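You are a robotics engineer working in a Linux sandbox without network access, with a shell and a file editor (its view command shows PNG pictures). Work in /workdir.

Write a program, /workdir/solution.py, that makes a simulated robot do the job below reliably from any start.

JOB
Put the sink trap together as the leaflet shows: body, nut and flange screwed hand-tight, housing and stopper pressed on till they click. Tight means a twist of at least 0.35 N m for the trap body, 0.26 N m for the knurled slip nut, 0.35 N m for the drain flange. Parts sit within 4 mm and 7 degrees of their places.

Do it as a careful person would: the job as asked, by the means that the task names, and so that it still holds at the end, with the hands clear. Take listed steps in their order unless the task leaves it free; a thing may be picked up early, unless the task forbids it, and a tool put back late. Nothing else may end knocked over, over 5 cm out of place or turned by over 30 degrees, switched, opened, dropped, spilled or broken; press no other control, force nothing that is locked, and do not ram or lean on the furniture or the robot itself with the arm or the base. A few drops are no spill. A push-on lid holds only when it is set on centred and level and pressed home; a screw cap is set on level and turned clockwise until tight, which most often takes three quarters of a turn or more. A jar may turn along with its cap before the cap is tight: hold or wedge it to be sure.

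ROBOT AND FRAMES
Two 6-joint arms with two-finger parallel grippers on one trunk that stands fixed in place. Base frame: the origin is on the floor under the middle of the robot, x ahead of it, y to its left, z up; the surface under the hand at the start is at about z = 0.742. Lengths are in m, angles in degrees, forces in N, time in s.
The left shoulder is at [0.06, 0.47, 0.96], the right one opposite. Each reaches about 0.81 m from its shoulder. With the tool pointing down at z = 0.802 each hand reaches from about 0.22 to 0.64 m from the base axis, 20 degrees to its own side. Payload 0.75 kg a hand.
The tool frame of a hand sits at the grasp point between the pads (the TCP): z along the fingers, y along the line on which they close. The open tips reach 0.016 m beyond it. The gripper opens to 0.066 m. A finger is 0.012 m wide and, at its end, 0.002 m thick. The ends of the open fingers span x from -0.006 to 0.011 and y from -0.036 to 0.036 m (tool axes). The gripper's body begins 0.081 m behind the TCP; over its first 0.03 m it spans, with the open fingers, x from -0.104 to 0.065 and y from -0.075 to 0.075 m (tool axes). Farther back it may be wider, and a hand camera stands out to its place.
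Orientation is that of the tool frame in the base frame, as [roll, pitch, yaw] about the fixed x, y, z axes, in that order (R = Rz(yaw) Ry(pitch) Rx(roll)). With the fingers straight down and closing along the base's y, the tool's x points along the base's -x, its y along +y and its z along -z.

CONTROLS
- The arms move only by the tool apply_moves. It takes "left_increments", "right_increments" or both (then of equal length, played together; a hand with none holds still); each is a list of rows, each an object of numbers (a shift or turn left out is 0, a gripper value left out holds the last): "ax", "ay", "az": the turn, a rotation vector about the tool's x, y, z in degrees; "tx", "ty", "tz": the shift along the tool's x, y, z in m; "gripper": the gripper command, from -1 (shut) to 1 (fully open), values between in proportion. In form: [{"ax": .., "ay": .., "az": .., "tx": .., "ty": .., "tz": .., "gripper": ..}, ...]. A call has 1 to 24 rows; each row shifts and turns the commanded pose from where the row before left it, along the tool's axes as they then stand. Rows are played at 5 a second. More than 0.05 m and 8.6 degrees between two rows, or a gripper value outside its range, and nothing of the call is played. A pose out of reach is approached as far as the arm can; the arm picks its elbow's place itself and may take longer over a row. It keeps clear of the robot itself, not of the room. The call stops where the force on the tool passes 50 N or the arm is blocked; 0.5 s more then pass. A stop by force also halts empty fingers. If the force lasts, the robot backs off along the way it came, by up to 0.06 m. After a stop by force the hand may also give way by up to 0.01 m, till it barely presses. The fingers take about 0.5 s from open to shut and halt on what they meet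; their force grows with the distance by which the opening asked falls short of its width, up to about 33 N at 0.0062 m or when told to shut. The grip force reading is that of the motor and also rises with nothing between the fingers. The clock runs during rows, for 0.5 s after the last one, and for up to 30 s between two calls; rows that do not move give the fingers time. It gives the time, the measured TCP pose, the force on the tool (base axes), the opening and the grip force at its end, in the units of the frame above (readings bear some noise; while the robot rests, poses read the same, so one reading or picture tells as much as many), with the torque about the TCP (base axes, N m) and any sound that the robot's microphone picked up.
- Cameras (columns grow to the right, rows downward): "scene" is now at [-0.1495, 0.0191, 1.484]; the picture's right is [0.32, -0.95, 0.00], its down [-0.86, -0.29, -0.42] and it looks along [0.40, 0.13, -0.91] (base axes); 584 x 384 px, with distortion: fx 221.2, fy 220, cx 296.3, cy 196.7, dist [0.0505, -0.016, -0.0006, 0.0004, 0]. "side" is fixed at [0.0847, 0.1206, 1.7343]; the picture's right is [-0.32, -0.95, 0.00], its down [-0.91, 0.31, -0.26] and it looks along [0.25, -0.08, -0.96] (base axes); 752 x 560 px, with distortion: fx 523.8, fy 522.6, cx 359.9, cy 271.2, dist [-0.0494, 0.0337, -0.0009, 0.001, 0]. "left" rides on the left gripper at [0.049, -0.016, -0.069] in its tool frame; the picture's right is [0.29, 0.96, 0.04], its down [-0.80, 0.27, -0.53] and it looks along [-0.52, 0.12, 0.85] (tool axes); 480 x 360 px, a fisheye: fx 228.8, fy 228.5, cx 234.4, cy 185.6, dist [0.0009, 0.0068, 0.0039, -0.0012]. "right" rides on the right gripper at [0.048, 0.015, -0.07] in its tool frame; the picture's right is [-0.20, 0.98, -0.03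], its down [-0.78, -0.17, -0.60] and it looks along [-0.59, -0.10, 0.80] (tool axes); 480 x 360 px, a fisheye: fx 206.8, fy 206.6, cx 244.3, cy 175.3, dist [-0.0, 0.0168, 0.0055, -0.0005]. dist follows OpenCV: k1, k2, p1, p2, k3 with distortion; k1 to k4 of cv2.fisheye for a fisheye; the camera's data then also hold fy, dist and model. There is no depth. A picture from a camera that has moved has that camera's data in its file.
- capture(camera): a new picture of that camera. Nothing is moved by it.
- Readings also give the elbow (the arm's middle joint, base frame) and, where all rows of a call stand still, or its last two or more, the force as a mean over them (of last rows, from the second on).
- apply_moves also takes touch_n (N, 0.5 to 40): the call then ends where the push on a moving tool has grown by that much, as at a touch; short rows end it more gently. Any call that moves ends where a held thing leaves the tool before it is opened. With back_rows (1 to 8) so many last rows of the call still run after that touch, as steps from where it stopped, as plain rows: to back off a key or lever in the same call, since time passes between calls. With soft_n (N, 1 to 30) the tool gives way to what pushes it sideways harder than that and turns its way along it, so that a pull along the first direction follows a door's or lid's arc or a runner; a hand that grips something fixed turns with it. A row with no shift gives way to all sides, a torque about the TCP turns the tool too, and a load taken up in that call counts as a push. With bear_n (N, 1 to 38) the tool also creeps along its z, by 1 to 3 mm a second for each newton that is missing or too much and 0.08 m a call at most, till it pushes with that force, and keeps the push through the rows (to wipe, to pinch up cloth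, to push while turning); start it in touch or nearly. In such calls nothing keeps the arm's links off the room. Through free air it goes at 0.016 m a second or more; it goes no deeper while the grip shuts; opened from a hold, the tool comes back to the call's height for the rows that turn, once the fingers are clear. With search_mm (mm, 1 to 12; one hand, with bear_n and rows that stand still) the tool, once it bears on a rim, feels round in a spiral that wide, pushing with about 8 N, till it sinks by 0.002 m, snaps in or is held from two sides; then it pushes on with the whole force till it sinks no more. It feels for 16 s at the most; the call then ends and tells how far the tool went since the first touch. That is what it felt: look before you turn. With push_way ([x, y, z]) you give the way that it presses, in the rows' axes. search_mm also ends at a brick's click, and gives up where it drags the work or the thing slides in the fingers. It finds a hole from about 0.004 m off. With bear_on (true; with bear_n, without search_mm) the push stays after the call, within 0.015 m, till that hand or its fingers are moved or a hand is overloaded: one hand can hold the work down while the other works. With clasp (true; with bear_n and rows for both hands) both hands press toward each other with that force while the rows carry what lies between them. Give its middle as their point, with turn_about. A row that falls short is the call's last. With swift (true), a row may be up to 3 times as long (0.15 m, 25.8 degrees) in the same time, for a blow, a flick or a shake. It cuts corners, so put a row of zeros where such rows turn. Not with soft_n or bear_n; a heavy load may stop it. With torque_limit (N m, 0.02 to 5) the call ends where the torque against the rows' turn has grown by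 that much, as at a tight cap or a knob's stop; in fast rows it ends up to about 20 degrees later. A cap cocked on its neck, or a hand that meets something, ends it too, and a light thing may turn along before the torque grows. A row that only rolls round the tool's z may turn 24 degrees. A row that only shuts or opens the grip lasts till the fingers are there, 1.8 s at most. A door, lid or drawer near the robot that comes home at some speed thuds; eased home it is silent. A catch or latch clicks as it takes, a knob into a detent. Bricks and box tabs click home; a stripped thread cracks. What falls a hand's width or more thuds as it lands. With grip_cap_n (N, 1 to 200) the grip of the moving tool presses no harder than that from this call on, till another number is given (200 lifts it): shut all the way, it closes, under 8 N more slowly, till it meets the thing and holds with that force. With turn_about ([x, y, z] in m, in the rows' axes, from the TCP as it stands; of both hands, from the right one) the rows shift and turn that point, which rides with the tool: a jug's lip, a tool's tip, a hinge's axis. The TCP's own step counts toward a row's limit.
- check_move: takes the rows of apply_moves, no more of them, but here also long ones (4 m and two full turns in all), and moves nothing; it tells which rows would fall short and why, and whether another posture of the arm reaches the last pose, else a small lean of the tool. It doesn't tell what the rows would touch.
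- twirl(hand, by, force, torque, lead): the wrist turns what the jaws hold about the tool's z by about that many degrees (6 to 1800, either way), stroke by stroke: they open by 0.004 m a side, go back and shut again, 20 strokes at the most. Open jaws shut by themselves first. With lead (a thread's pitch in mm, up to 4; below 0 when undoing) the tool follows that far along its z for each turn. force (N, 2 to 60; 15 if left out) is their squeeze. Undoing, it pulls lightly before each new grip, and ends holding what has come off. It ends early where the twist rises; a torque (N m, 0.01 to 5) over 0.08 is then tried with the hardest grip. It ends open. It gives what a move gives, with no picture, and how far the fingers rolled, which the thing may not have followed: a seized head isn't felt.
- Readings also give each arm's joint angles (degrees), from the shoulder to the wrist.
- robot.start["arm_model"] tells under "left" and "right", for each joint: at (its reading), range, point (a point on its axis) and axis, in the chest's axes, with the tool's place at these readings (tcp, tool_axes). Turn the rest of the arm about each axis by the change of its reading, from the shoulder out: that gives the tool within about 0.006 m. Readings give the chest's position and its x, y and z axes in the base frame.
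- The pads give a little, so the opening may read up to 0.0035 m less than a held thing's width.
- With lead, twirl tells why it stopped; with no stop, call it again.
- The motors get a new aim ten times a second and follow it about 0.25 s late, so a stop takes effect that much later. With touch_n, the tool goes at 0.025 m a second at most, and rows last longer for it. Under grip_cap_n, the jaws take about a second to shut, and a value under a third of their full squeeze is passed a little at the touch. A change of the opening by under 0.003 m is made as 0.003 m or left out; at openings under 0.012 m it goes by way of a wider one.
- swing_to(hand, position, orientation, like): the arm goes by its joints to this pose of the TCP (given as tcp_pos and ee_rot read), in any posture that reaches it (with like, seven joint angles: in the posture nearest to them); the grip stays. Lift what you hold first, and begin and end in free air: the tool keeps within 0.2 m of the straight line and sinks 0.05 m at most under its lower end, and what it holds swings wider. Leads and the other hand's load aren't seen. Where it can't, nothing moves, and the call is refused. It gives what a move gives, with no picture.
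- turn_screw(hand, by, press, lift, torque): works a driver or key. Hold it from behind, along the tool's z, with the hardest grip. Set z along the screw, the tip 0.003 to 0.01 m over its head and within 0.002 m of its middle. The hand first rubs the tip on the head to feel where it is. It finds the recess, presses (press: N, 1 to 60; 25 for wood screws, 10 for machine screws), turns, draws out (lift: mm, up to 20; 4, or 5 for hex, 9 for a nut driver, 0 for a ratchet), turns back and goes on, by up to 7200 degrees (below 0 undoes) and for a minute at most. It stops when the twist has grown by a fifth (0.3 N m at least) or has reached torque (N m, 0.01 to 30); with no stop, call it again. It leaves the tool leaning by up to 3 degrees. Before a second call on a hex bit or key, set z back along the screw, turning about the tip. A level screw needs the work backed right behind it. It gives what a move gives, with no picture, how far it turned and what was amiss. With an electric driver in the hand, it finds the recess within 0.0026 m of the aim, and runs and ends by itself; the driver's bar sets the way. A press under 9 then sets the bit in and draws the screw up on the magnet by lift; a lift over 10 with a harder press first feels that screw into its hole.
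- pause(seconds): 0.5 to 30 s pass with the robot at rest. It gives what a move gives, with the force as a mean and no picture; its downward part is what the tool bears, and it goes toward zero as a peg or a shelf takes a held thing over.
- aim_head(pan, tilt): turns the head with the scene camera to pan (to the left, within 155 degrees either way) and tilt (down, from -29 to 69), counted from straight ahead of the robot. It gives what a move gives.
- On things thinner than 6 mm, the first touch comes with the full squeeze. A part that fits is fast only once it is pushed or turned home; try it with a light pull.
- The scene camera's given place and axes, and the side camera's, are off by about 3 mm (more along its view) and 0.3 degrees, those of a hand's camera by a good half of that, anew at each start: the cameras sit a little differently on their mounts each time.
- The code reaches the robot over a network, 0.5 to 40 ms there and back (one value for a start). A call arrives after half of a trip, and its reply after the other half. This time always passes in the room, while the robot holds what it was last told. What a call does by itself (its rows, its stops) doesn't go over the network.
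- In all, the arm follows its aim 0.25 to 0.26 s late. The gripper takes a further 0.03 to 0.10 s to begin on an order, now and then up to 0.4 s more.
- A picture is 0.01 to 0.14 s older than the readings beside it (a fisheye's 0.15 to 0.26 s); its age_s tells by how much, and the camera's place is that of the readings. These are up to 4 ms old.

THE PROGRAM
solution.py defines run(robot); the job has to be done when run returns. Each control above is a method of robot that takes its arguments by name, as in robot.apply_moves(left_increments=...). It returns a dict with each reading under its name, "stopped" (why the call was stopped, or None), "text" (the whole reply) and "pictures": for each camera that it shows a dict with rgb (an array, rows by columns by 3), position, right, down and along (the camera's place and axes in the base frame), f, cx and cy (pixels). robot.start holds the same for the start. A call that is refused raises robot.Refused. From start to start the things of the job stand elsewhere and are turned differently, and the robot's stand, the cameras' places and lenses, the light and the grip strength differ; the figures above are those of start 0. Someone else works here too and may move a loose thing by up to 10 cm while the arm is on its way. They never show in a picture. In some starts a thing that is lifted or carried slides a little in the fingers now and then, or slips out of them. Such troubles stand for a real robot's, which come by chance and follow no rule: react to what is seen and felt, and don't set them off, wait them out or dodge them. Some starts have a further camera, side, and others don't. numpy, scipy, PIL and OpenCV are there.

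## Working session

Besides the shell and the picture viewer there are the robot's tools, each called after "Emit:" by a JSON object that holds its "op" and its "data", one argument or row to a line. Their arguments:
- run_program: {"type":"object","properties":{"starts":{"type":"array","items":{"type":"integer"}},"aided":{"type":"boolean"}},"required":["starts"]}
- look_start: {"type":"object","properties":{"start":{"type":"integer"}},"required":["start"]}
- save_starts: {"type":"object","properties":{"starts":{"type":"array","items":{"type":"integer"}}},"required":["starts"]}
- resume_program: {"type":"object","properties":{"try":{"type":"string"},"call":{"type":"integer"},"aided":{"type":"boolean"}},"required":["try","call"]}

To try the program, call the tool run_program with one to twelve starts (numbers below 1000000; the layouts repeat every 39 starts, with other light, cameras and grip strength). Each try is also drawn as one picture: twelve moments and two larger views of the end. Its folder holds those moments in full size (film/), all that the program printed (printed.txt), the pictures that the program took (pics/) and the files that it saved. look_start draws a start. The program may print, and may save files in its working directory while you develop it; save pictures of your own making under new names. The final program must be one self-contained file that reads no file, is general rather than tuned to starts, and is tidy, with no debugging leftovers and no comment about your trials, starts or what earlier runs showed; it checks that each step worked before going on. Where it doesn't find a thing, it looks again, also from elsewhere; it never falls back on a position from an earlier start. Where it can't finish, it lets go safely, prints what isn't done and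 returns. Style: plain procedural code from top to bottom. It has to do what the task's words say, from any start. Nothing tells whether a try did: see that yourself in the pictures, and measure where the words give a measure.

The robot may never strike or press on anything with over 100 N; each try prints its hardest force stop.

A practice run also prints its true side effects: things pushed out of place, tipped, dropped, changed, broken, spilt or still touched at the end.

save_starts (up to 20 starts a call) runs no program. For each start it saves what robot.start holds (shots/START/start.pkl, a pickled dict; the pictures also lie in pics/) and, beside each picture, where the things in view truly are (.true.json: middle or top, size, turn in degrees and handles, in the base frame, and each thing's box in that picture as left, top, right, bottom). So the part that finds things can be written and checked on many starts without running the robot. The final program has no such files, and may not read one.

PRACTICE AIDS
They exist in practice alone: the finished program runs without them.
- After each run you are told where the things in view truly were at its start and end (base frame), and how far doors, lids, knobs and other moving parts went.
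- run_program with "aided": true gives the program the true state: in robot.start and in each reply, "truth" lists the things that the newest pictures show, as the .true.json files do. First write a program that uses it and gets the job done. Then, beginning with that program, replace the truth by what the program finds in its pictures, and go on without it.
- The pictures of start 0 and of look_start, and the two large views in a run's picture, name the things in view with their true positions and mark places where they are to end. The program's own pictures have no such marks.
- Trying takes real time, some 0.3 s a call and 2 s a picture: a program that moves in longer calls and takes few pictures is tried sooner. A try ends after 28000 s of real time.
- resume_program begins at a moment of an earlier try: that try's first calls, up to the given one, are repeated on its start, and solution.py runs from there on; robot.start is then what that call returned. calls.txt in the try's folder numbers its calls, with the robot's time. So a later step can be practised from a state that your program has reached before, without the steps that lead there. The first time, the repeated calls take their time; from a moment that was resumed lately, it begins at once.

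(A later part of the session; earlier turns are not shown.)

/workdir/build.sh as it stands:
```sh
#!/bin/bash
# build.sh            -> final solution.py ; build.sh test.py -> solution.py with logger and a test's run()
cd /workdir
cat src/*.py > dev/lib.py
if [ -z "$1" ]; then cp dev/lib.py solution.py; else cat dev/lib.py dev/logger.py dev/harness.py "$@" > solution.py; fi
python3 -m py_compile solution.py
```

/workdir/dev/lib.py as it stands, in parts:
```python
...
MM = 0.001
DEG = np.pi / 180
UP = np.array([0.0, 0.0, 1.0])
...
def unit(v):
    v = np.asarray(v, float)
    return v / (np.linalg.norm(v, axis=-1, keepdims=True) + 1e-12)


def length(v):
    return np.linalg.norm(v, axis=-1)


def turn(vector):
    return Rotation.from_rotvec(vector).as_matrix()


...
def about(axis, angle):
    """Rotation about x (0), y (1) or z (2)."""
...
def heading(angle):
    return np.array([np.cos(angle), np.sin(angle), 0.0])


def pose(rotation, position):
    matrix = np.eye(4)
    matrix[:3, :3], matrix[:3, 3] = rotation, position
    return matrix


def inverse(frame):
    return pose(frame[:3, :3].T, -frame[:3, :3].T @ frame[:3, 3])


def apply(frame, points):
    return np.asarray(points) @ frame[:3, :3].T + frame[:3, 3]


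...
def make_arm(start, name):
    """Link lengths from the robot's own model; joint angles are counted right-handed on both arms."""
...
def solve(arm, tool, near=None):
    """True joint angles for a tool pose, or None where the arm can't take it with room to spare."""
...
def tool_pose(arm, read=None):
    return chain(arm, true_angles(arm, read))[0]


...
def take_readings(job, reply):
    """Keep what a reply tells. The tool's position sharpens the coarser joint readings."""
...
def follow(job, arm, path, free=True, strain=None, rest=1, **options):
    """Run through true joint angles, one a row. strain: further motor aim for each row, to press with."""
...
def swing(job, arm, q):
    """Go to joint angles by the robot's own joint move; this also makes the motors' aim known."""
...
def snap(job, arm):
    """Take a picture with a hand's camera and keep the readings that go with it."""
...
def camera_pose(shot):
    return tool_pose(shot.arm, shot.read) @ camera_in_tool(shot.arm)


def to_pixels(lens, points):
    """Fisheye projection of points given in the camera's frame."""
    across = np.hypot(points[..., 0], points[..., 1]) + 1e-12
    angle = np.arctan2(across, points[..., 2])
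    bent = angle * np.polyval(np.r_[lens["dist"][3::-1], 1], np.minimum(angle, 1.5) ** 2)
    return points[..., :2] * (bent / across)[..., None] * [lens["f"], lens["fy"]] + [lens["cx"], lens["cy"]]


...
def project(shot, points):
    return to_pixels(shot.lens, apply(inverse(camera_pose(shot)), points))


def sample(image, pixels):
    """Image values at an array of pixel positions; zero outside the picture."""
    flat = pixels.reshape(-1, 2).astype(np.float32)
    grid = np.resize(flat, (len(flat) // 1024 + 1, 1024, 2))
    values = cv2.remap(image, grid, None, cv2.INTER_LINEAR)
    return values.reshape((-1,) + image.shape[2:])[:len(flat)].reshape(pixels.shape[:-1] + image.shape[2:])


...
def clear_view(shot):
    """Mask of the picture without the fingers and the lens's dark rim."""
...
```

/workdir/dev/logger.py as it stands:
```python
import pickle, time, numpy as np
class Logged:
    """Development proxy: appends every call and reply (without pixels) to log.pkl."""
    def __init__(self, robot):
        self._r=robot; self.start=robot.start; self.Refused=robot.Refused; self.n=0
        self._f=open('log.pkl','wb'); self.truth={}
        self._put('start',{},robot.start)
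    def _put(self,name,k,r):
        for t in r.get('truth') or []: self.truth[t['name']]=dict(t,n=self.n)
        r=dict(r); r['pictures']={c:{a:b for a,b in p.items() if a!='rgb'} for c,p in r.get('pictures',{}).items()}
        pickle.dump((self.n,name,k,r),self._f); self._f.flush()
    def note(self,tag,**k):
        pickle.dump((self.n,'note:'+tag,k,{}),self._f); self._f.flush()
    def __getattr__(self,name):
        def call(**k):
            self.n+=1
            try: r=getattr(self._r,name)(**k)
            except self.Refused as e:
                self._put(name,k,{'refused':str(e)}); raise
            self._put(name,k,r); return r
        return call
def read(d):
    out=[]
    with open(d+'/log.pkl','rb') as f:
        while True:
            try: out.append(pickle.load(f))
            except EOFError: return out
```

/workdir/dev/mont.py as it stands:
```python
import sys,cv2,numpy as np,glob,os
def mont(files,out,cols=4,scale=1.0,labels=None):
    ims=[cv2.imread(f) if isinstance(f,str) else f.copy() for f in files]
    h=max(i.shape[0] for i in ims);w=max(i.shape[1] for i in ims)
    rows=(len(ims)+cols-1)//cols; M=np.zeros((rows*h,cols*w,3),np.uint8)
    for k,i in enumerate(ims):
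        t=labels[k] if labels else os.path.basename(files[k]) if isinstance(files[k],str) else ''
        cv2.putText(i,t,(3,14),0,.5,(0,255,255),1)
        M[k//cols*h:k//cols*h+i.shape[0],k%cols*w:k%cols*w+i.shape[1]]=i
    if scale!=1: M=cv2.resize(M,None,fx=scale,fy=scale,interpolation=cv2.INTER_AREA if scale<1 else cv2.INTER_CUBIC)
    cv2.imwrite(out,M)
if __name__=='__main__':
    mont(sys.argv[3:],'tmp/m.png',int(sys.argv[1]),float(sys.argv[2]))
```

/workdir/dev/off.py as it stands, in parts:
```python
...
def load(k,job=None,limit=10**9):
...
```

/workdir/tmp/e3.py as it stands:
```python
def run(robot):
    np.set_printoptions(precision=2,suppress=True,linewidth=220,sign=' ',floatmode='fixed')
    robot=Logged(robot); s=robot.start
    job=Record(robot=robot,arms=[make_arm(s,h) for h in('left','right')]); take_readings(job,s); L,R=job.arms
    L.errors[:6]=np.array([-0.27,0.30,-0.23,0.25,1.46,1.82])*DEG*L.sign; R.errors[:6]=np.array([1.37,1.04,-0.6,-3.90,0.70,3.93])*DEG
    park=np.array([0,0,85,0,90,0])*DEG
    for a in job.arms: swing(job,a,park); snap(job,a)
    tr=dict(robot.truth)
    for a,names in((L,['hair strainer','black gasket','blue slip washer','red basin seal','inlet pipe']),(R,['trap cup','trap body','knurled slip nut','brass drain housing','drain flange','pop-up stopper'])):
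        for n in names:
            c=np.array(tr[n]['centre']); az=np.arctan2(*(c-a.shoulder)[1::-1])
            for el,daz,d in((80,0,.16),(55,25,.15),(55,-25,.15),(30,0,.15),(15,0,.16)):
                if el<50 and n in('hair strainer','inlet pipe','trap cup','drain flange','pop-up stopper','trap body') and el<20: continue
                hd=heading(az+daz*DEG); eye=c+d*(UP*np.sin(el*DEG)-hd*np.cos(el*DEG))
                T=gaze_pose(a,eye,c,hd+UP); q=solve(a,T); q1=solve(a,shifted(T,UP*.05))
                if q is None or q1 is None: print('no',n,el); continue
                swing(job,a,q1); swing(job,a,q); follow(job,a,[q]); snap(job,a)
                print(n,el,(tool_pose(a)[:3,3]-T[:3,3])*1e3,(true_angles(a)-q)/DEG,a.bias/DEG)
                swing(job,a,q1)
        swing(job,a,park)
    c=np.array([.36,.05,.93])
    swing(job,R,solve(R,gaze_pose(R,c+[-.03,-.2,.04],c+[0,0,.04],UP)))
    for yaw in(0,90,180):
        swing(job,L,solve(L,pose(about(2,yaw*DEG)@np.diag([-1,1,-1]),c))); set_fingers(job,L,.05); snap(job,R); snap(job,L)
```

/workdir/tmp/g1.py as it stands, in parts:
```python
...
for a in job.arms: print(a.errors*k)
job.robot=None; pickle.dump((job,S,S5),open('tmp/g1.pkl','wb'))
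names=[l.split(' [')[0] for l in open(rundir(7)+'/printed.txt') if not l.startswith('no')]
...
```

View /workdir/tmp/m.png

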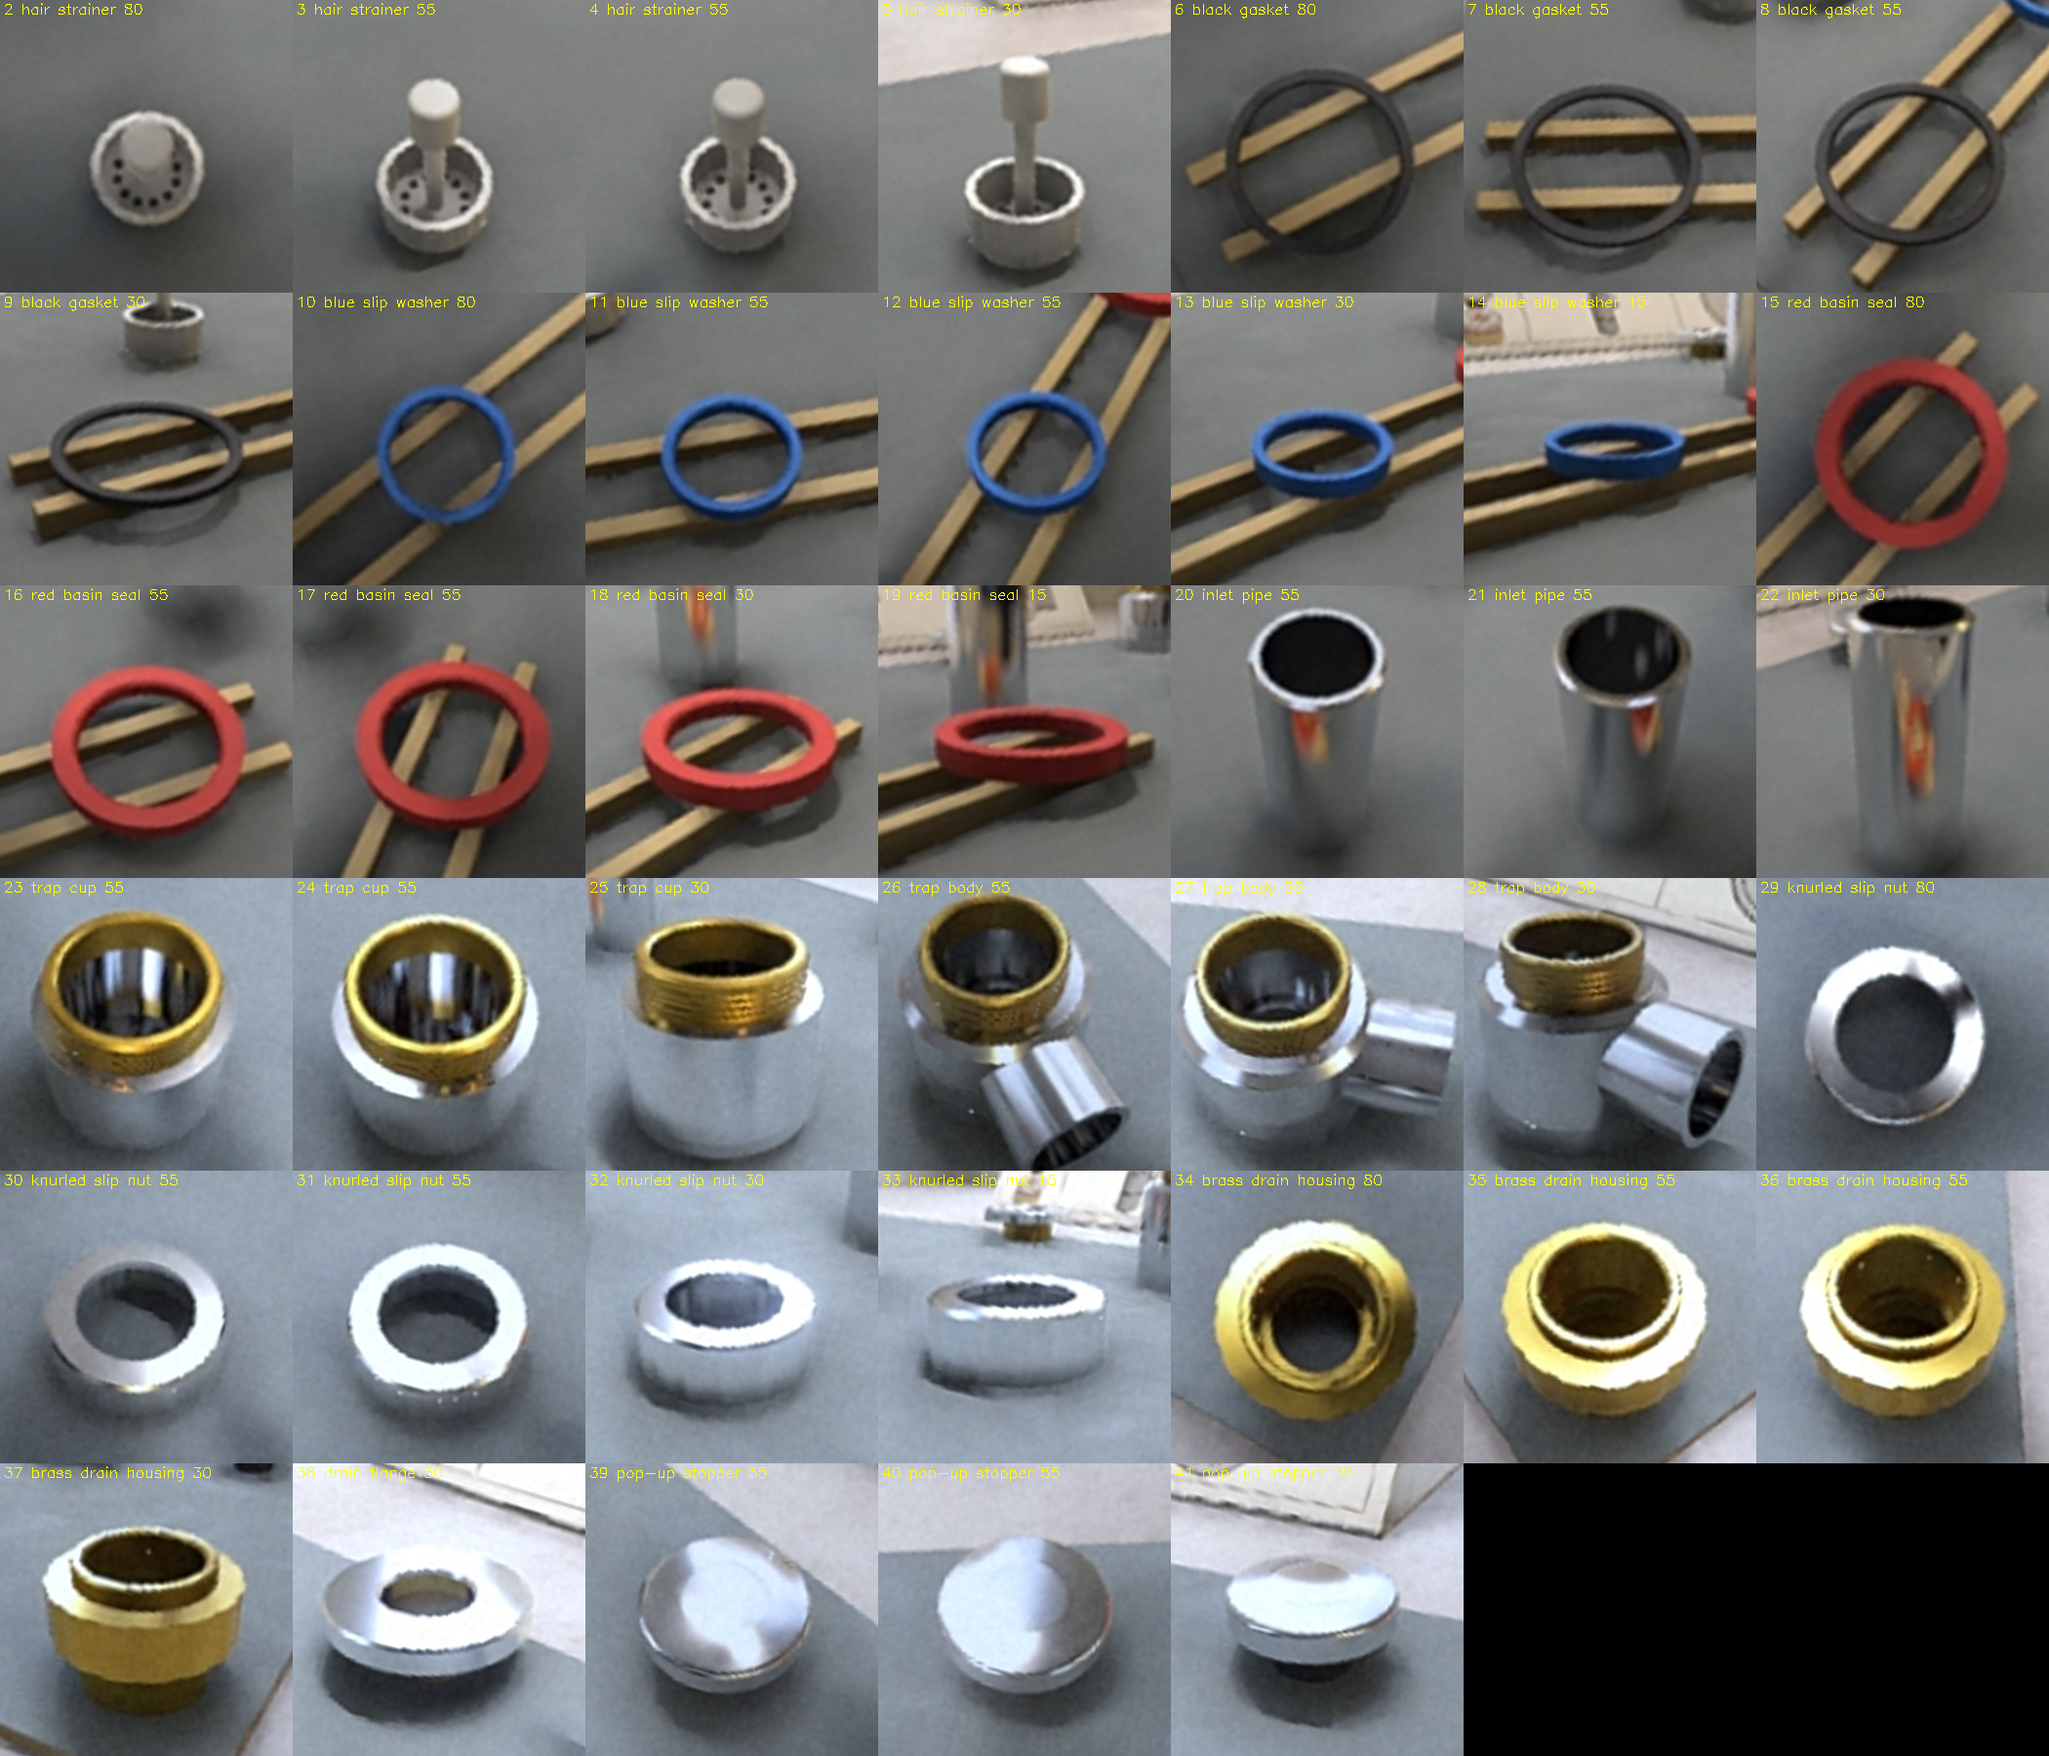

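View /workdir/tmp/m2.png

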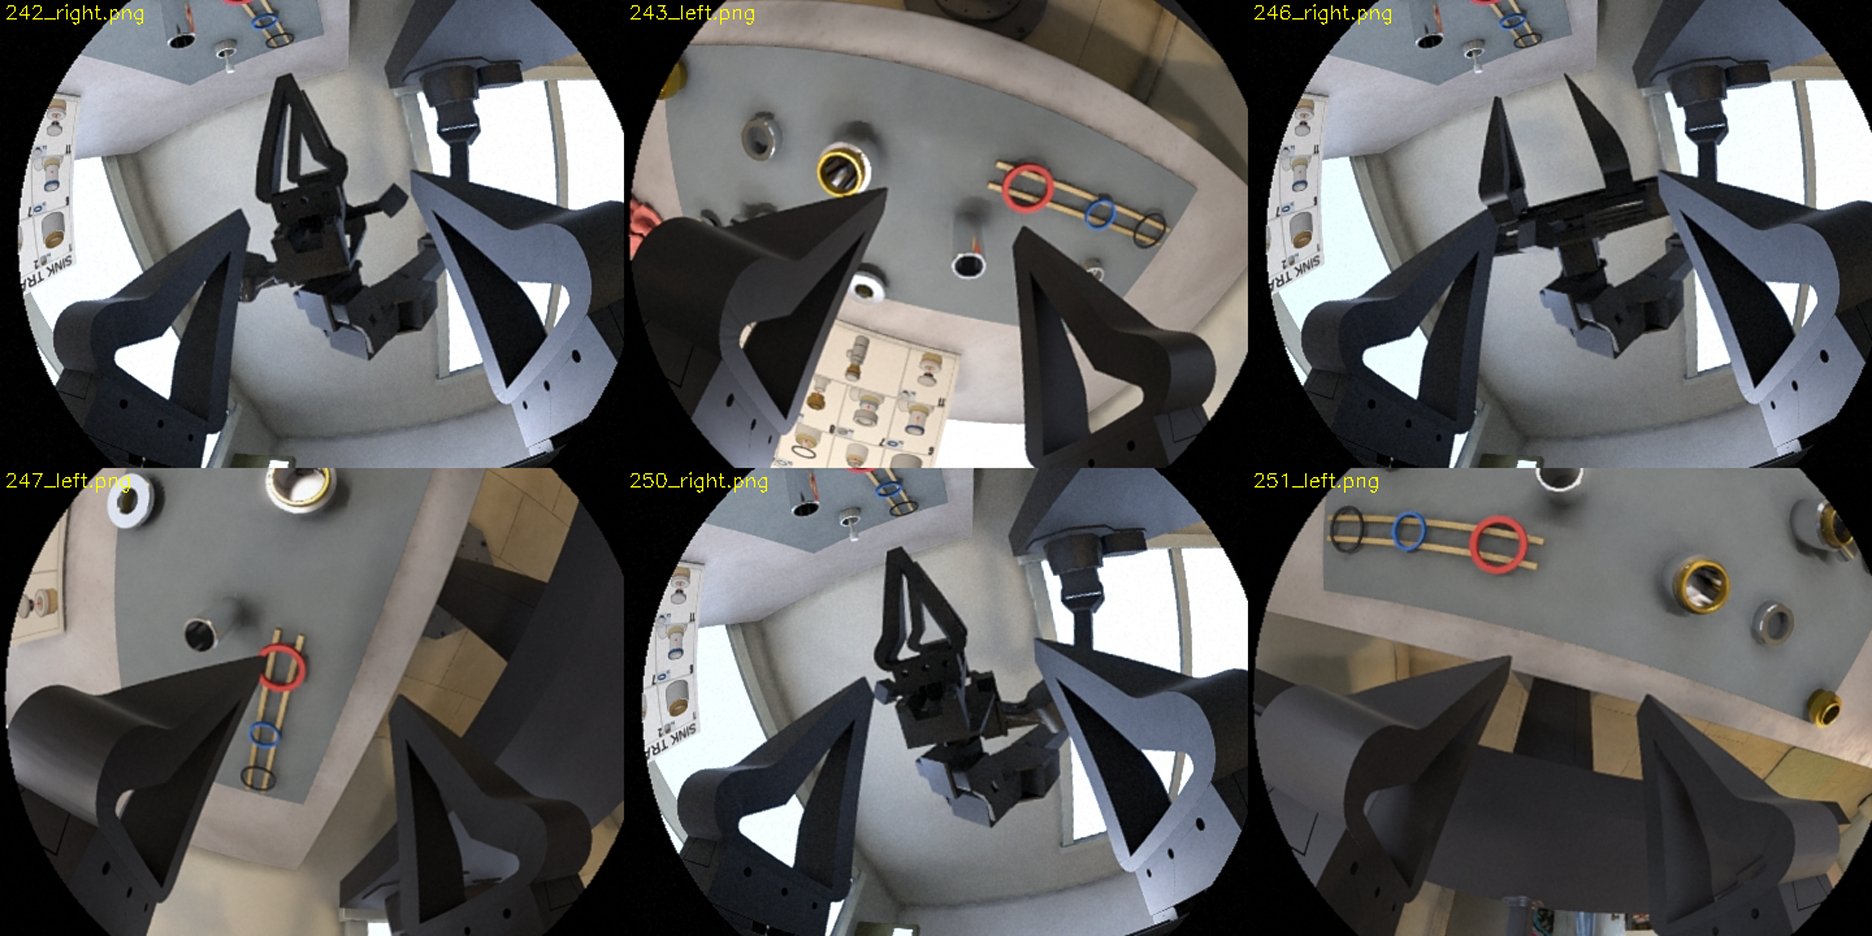

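```bash
cd /workdir && cat > tmp/g2.py <<'E'
import sys; sys.path.insert(0,'dev')
from off import *
from scipy.optimize import minimize
from scipy.ndimage import maximum_filter
job,S,S5=pickle.load(open('tmp/g1.pkl','rb'))
A=S[2:-6]+S5
for s in A:
    g=cv2.GaussianBlur(np.log(s.rgb.astype('f4')+20),(0,0),.6)
    s.g=np.dstack([cv2.Scharr(g,-1,1,0)/32,cv2.Scharr(g,-1,0,1)/32])*clear_view(s)[...,None]; s.C=inverse(camera_pose(s))
    gx,gy=s.g[...,:3],s.g[...,3:]; s.t=np.dstack([(gx*gx).sum(2),(gx*gy).sum(2),(gy*gy).sum(2)])
ph=np.arange(48)*2*np.pi/48; U=np.c_[np.cos(ph),np.sin(ph),0*ph]
def emap(V,c,rs,zs):
    P=c+rs[None,:,None,None]*U+zs[:,None,None,None]*UP; tot=0
    for s in V:
        uv=to_pixels(s.lens,apply(s.C,P)); t=unit(np.roll(uv,1,2)-np.roll(uv,-1,2)); T=sample(s.t,uv)
        n=T[...,0]*t[...,1]**2-2*T[...,1]*t[...,0]*t[...,1]+T[...,2]*t[...,0]**2; tt=T[...,0]+T[...,2]
        tot=tot+((2*n-tt)/(tt+1e-4)**.65).mean(2)
    return tot/len(V)
ims=[];labs=[];cent={}
for n,t in job.truth.items():
    if 'size' not in t or t['size'][0]>.1: continue
    c=np.array(t['centre']); h=t['size'][2]; c[2]=.7448+(.0075 if h<.01 else 0)
    if n=='trap body': c-=.0098*heading((t['yaw']+90)*DEG)
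    V=[s for s in A if length(apply(s.C,c))<.26 and sample(clear_view(s),project(s,c))]
    f=lambda x:-(np.maximum(emap(V,c+np.r_[x,0]*MM,np.arange(5,29,.7)*MM,h-np.arange(-2,4,1)*MM),0)**4).sum()
    x=minimize(f,[0,0],method='Nelder-Mead',options=dict(initial_simplex=[[-1,-1],[1,0],[0,1]],xatol=.05,fatol=1)).x; c+=np.r_[x,0]*MM; cent[n]=c
    rs=np.arange(0,30,.2); zs=np.arange(h*1e3+4,h*1e3-56,-.2); M=emap(V,c,rs*MM,zs*MM); M[:,:10]=0
    pk=np.argwhere((M==maximum_filter(M,7))&(M>.5*M.max())); pk=sorted(pk.tolist(),key=lambda p:-M[p[0],p[1]])[:8]
    print(n,len(V),x,' '.join('(%.1f,%.1f:%.2f)'%(rs[j],zs[i],M[i,j]) for i,j in pk))
    im=cv2.applyColorMap(cv2.resize(np.clip(M/M.max()*255,0,255).astype('u1'),None,fx=2,fy=2),cv2.COLORMAP_INFERNO)
    for r in range(0,30,5): im[::4,r*10]=200
    for z in range(0,int(zs[0])+1,5):
        y=int((zs[0]-z)*10)
        if y<600: im[y,::4]=200; cv2.putText(im,str(z),(2,y),0,.4,(255,255,255))
    ims.append(im[:420]); labs.append('    '+n)
mont(ims,'tmp/m.png',6,1,labs); pickle.dump(cent,open('tmp/cent.pkl','wb'))
ims=[]
for k,(i,j,o) in zip((-6,-4,-2),((0,1,-.027),(1,0,0),(0,1,.027))):
    s,l=S[k],S[k+1]; T=tool_pose(l.arm,l.read); a,b=np.meshgrid(np.arange(-120,100,.4),np.arange(-220,30,.4))
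    P=np.zeros(a.shape+(3,)); P[...,i]=a*MM; P[...,2]=b*MM; P[...,j]=o
    im=(np.sqrt(cv2.remap(s.rgb[...,::-1].copy(),project(s,apply(T,P)).astype('f4'),None,2)/255)*255).astype('u1')
    im[::50,::3]=(0,0,255); im[::3,::50]=(0,0,255); im[550]=(0,255,0); im[:,300]=(0,255,0); ims.append(im); print(apply(inverse(T),camera_pose(s)[:3,3])*1e3)
mont(ims,'tmp/m2.png',3)
E
python3 tmp/g2.py
```

```text
trap cup 23 [-3.01  0.25] (17.8,47.0:0.51)
hair strainer 22 [-3.38  1.40] (13.2,15.2:0.48) (16.6,15.0:0.37) (5.8,50.6:0.26)
black gasket 15 [-3.83  1.00] (25.4,1.6:0.35) (22.0,-0.4:0.31) (22.4,1.6:0.30)
inlet pipe 23 [-3.51  0.90] (12.2,69.4:0.61)
blue slip washer 25 [-4.78  1.16] (16.2,3.0:0.41) (17.4,-1.6:0.34)
red basin seal 23 [-4.03  1.36] (19.6,4.2:0.41) (25.4,4.8:0.33) (19.4,0.0:0.31) (25.8,-0.4:0.25)
trap body 14 [-3.47  0.39] (15.4,50.6:0.53)
knurled slip nut 15 [-3.25 -0.42] (15.4,15.4:0.50) (22.8,15.2:0.26)
brass drain housing 6 [-2.38 -0.50] (15.6,35.2:0.72) (18.2,29.8:0.46) (25.6,29.8:0.40)
drain flange 10 [-4.54  1.25] (11.6,16.8:0.50)
pop-up stopper 10 [-6.97  2.26] (21.8,22.2:0.15) (8.0,3.0:0.12) (17.8,11.2:0.11) (24.6,19.4:0.11) (23.4,17.0:0.11) (12.6,6.6:0.10) (16.2,18.4:0.08) (3.4,-4.4:0.08)
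[  29.01 -195.87  -41.69]
[197.84  31.54 -42.91]
[-30.73 197.99 -42.84]
```

View /workdir/tmp/m.png

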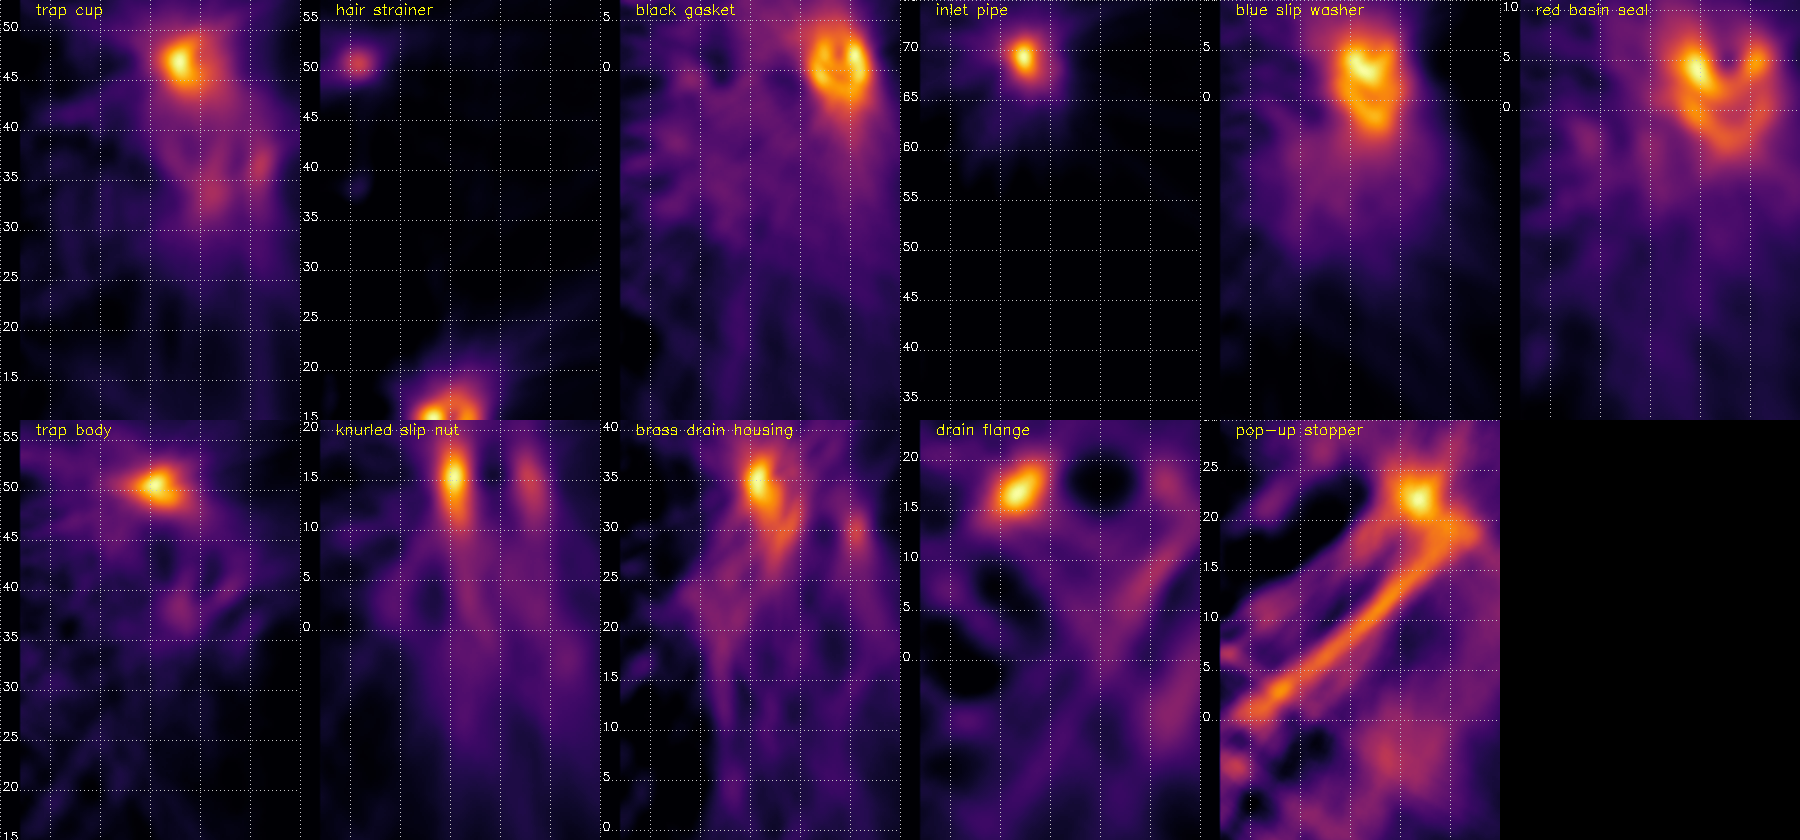

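View /workdir/tmp/m2.png

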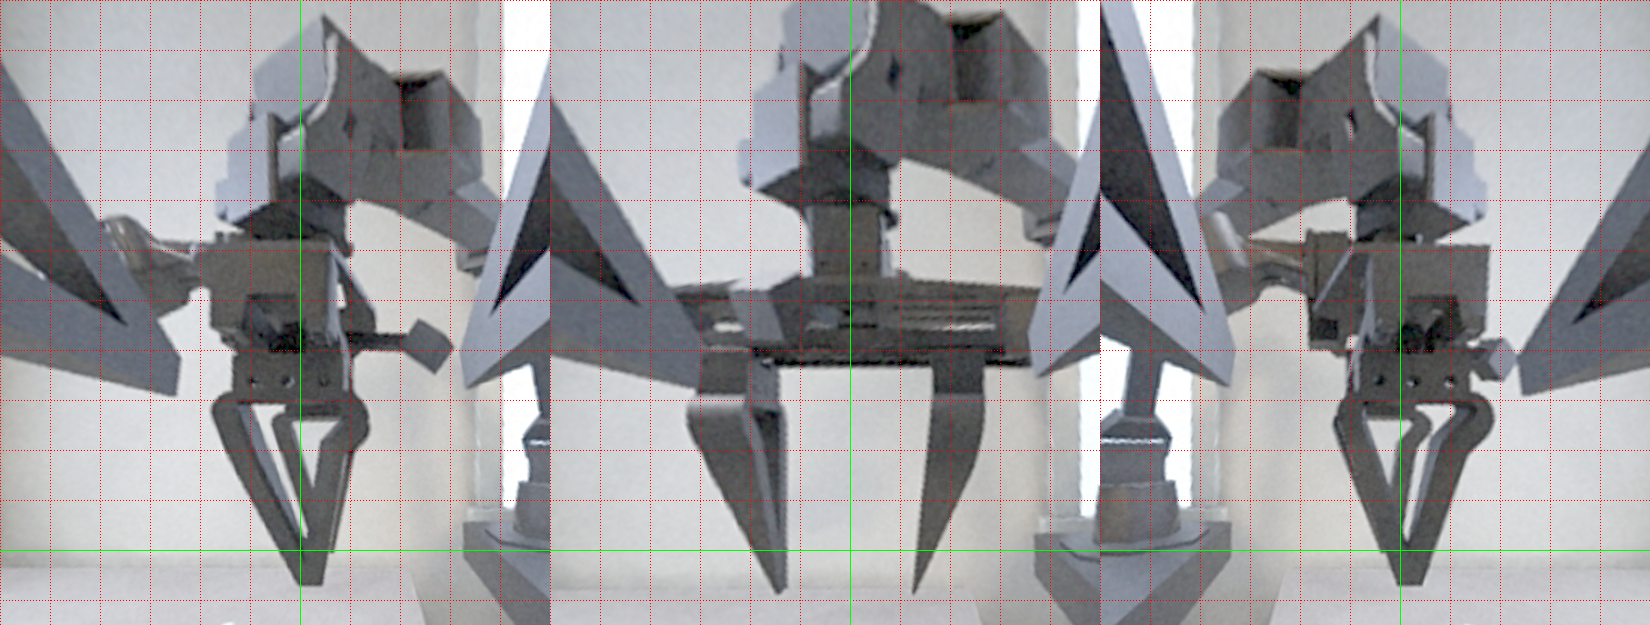

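```bash
cd /workdir && cat > tmp/sz.py <<'E'
import json,glob,numpy as np,collections
np.set_printoptions(precision=2,suppress=True,linewidth=200)
D=collections.defaultdict(dict)
for i in range(26):
    for f in glob.glob(f'shots/{i}/pics/*.true.json'):
        for t in json.load(open(f))['things']:
            if 'size' in t and t['size'][0]<.1: D[t['name']][i]=t['size']
            elif t['name'] not in('plumbing board','sink trap leaflet'): D['_'][t['name']]=t.get('centre')
print(D.pop('_'))
M=np.array([[D[n].get(i,[np.nan]*3) for n in D] for i in range(26)]).reshape(26,-1)*1e3
s=np.ones(26)
for _ in range(20):
    d=np.nansum(M*s[:,None],0)/np.nansum((M*0+1)*s[:,None]**2,0); d*=75/d[11]; s=np.nansum(M*d,1)/np.nansum((M*0+1)*d*d,1)
for n,v in zip(D,d.reshape(-1,3)): print(n,v)
print(s.round(3).tolist(),np.nanmax(abs(M-s[:,None]*d)))
E
python3 tmp/sz.py
cat > src/50_survey.py <<'E'


# ---------------------------------------------------------------- looking round

PARKED = np.array([5, 0, 85, 0, 90, 0]) * DEG
FINGERS_DOWN = np.diag([-1.0, 1.0, -1.0])


def survey_pose(arm, x, y, z, yaw, lean):
    """A pose on the arm's own side; yaw counts toward the other side, lean away from the shoulder."""
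    side = np.sign(arm.shoulder[1])
    place = np.array([x, side * y, z])
    outward = unit((place - arm.shoulder) * [1, 1, 0])
    return pose(turn(np.cross(outward, UP) * lean * DEG) @ about(2, -side * yaw * DEG) @ FINGERS_DOWN, place)


def survey(job, arm):
    """Pictures of the board and the leaflet from many postures of one arm."""
    places = [(0.33, 0.38, 0.93, 10, 0), (0.28, 0.22, 0.91, 0, -12), (0.30, 0.06, 0.91, -10, -5),
              (0.42, 0.03, 0.90, 10, 8), (0.56, 0.06, 0.91, -40, 25), (0.52, 0.20, 0.90, 20, 0),
              (0.52, 0.34, 0.92, 70, -10), (0.42, 0.22, 0.89, 110, 0), (0.44, 0.15, 0.92, 185, 0),
              (0.40, 0.15, 0.89, -80, 0), (0.36, 0.12, 1.02, 15, 5), (0.50, 0.10, 0.92, 25, 35),
              (0.46, 0.02, 0.93, 40, 85), (0.38, -0.02, 0.94, 55, 80)]
    shots = []
    for place in places:
        q = solve(arm, survey_pose(arm, *place))
        swing(job, arm, q)
        follow(job, arm, [q])
        shots.append(snap(job, arm))
    swing(job, arm, PARKED)
    return shots
E
cat > tmp/e4.py <<'E'
def run(robot):
    robot=Logged(robot); s=robot.start
    job=Record(robot=robot,arms=[make_arm(s,h) for h in('left','right')]); take_readings(job,s)
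    for a in job.arms: swing(job,a,PARKED)
    for a in job.arms: survey(job,a)
E
./build.sh tmp/e4.py; python3 - <<'E'
import sys; sys.path.insert(0,'/workdir/dev')
from off import *
import lib
s=pickle.load(open('shots/0/start.pkl','rb')); a=make_arm(s,'right')
lib.swing=lambda j,a,q:print(None if q is None else q/DEG); lib.follow=lib.snap=lambda *a:0
survey(None,a)
E
```

```text
{'coral towel': [0.564, -0.584, 0.752]}
trap cup [53.88 53.88 51.98]
hair strainer [34.38 34.38 55.89]
black gasket [53.88 53.88  3.01]
inlet pipe [32.06 32.06 75.  ]
blue slip washer [39.   39.    6.03]
red basin seal [53.88 53.88  7.08]
trap body [53.88 74.5  55.89]
knurled slip nut [49.62 49.62 17.94]
brass drain housing [53.88 53.88 39.  ]
drain flange [58.02 58.02 21.04]
pop-up stopper [48.06 48.06 27.06]
[0.93, 0.948, 1.056, 0.948, 0.927, 0.962, 0.945, 0.929, 1.079, 1.023, 1.041, 0.931, 0.931, 1.021, 0.948, 1.072, 1.079, 1.021, 0.946, 0.999, 1.033, 0.967, 1.04, 1.019, 1.072, 0.931] 0.6785968307534986
[ 18.42  -8.06 124.96   0.00  63.10   8.42]
[  48.65    9.70  108.20    0.00   74.10   48.65]
[59.66 30.39 75.03 -0.00 79.58 69.66]
[50.71 41.75 57.16 -0.00 73.09 40.71]
[ 39.35  48.11  46.67   0.00  60.22  79.35]
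[ 30.41  39.83  60.26   0.00  79.91  10.41]
[ 15.77  34.28  66.81  -0.00  88.91 -54.23]
[ 34.77  21.72  93.32   0.00  64.96 -75.23]
[  40.10   30.71   72.36    0.00   76.93 -144.90]
[  43.26   26.75   85.05    0.00   68.20  123.26]
[49.40 16.78 75.35 -0.00 82.87 34.40]
[40.06 26.03 87.52 -0.00 31.45 15.06]
[ 48.37  32.91 107.80  -0.00 -45.71   8.37]
[ 56.86  27.18 111.42  -0.00 -38.60   1.86]
[  5.00   0.00  85.00   0.00  90.00   0.00]
```

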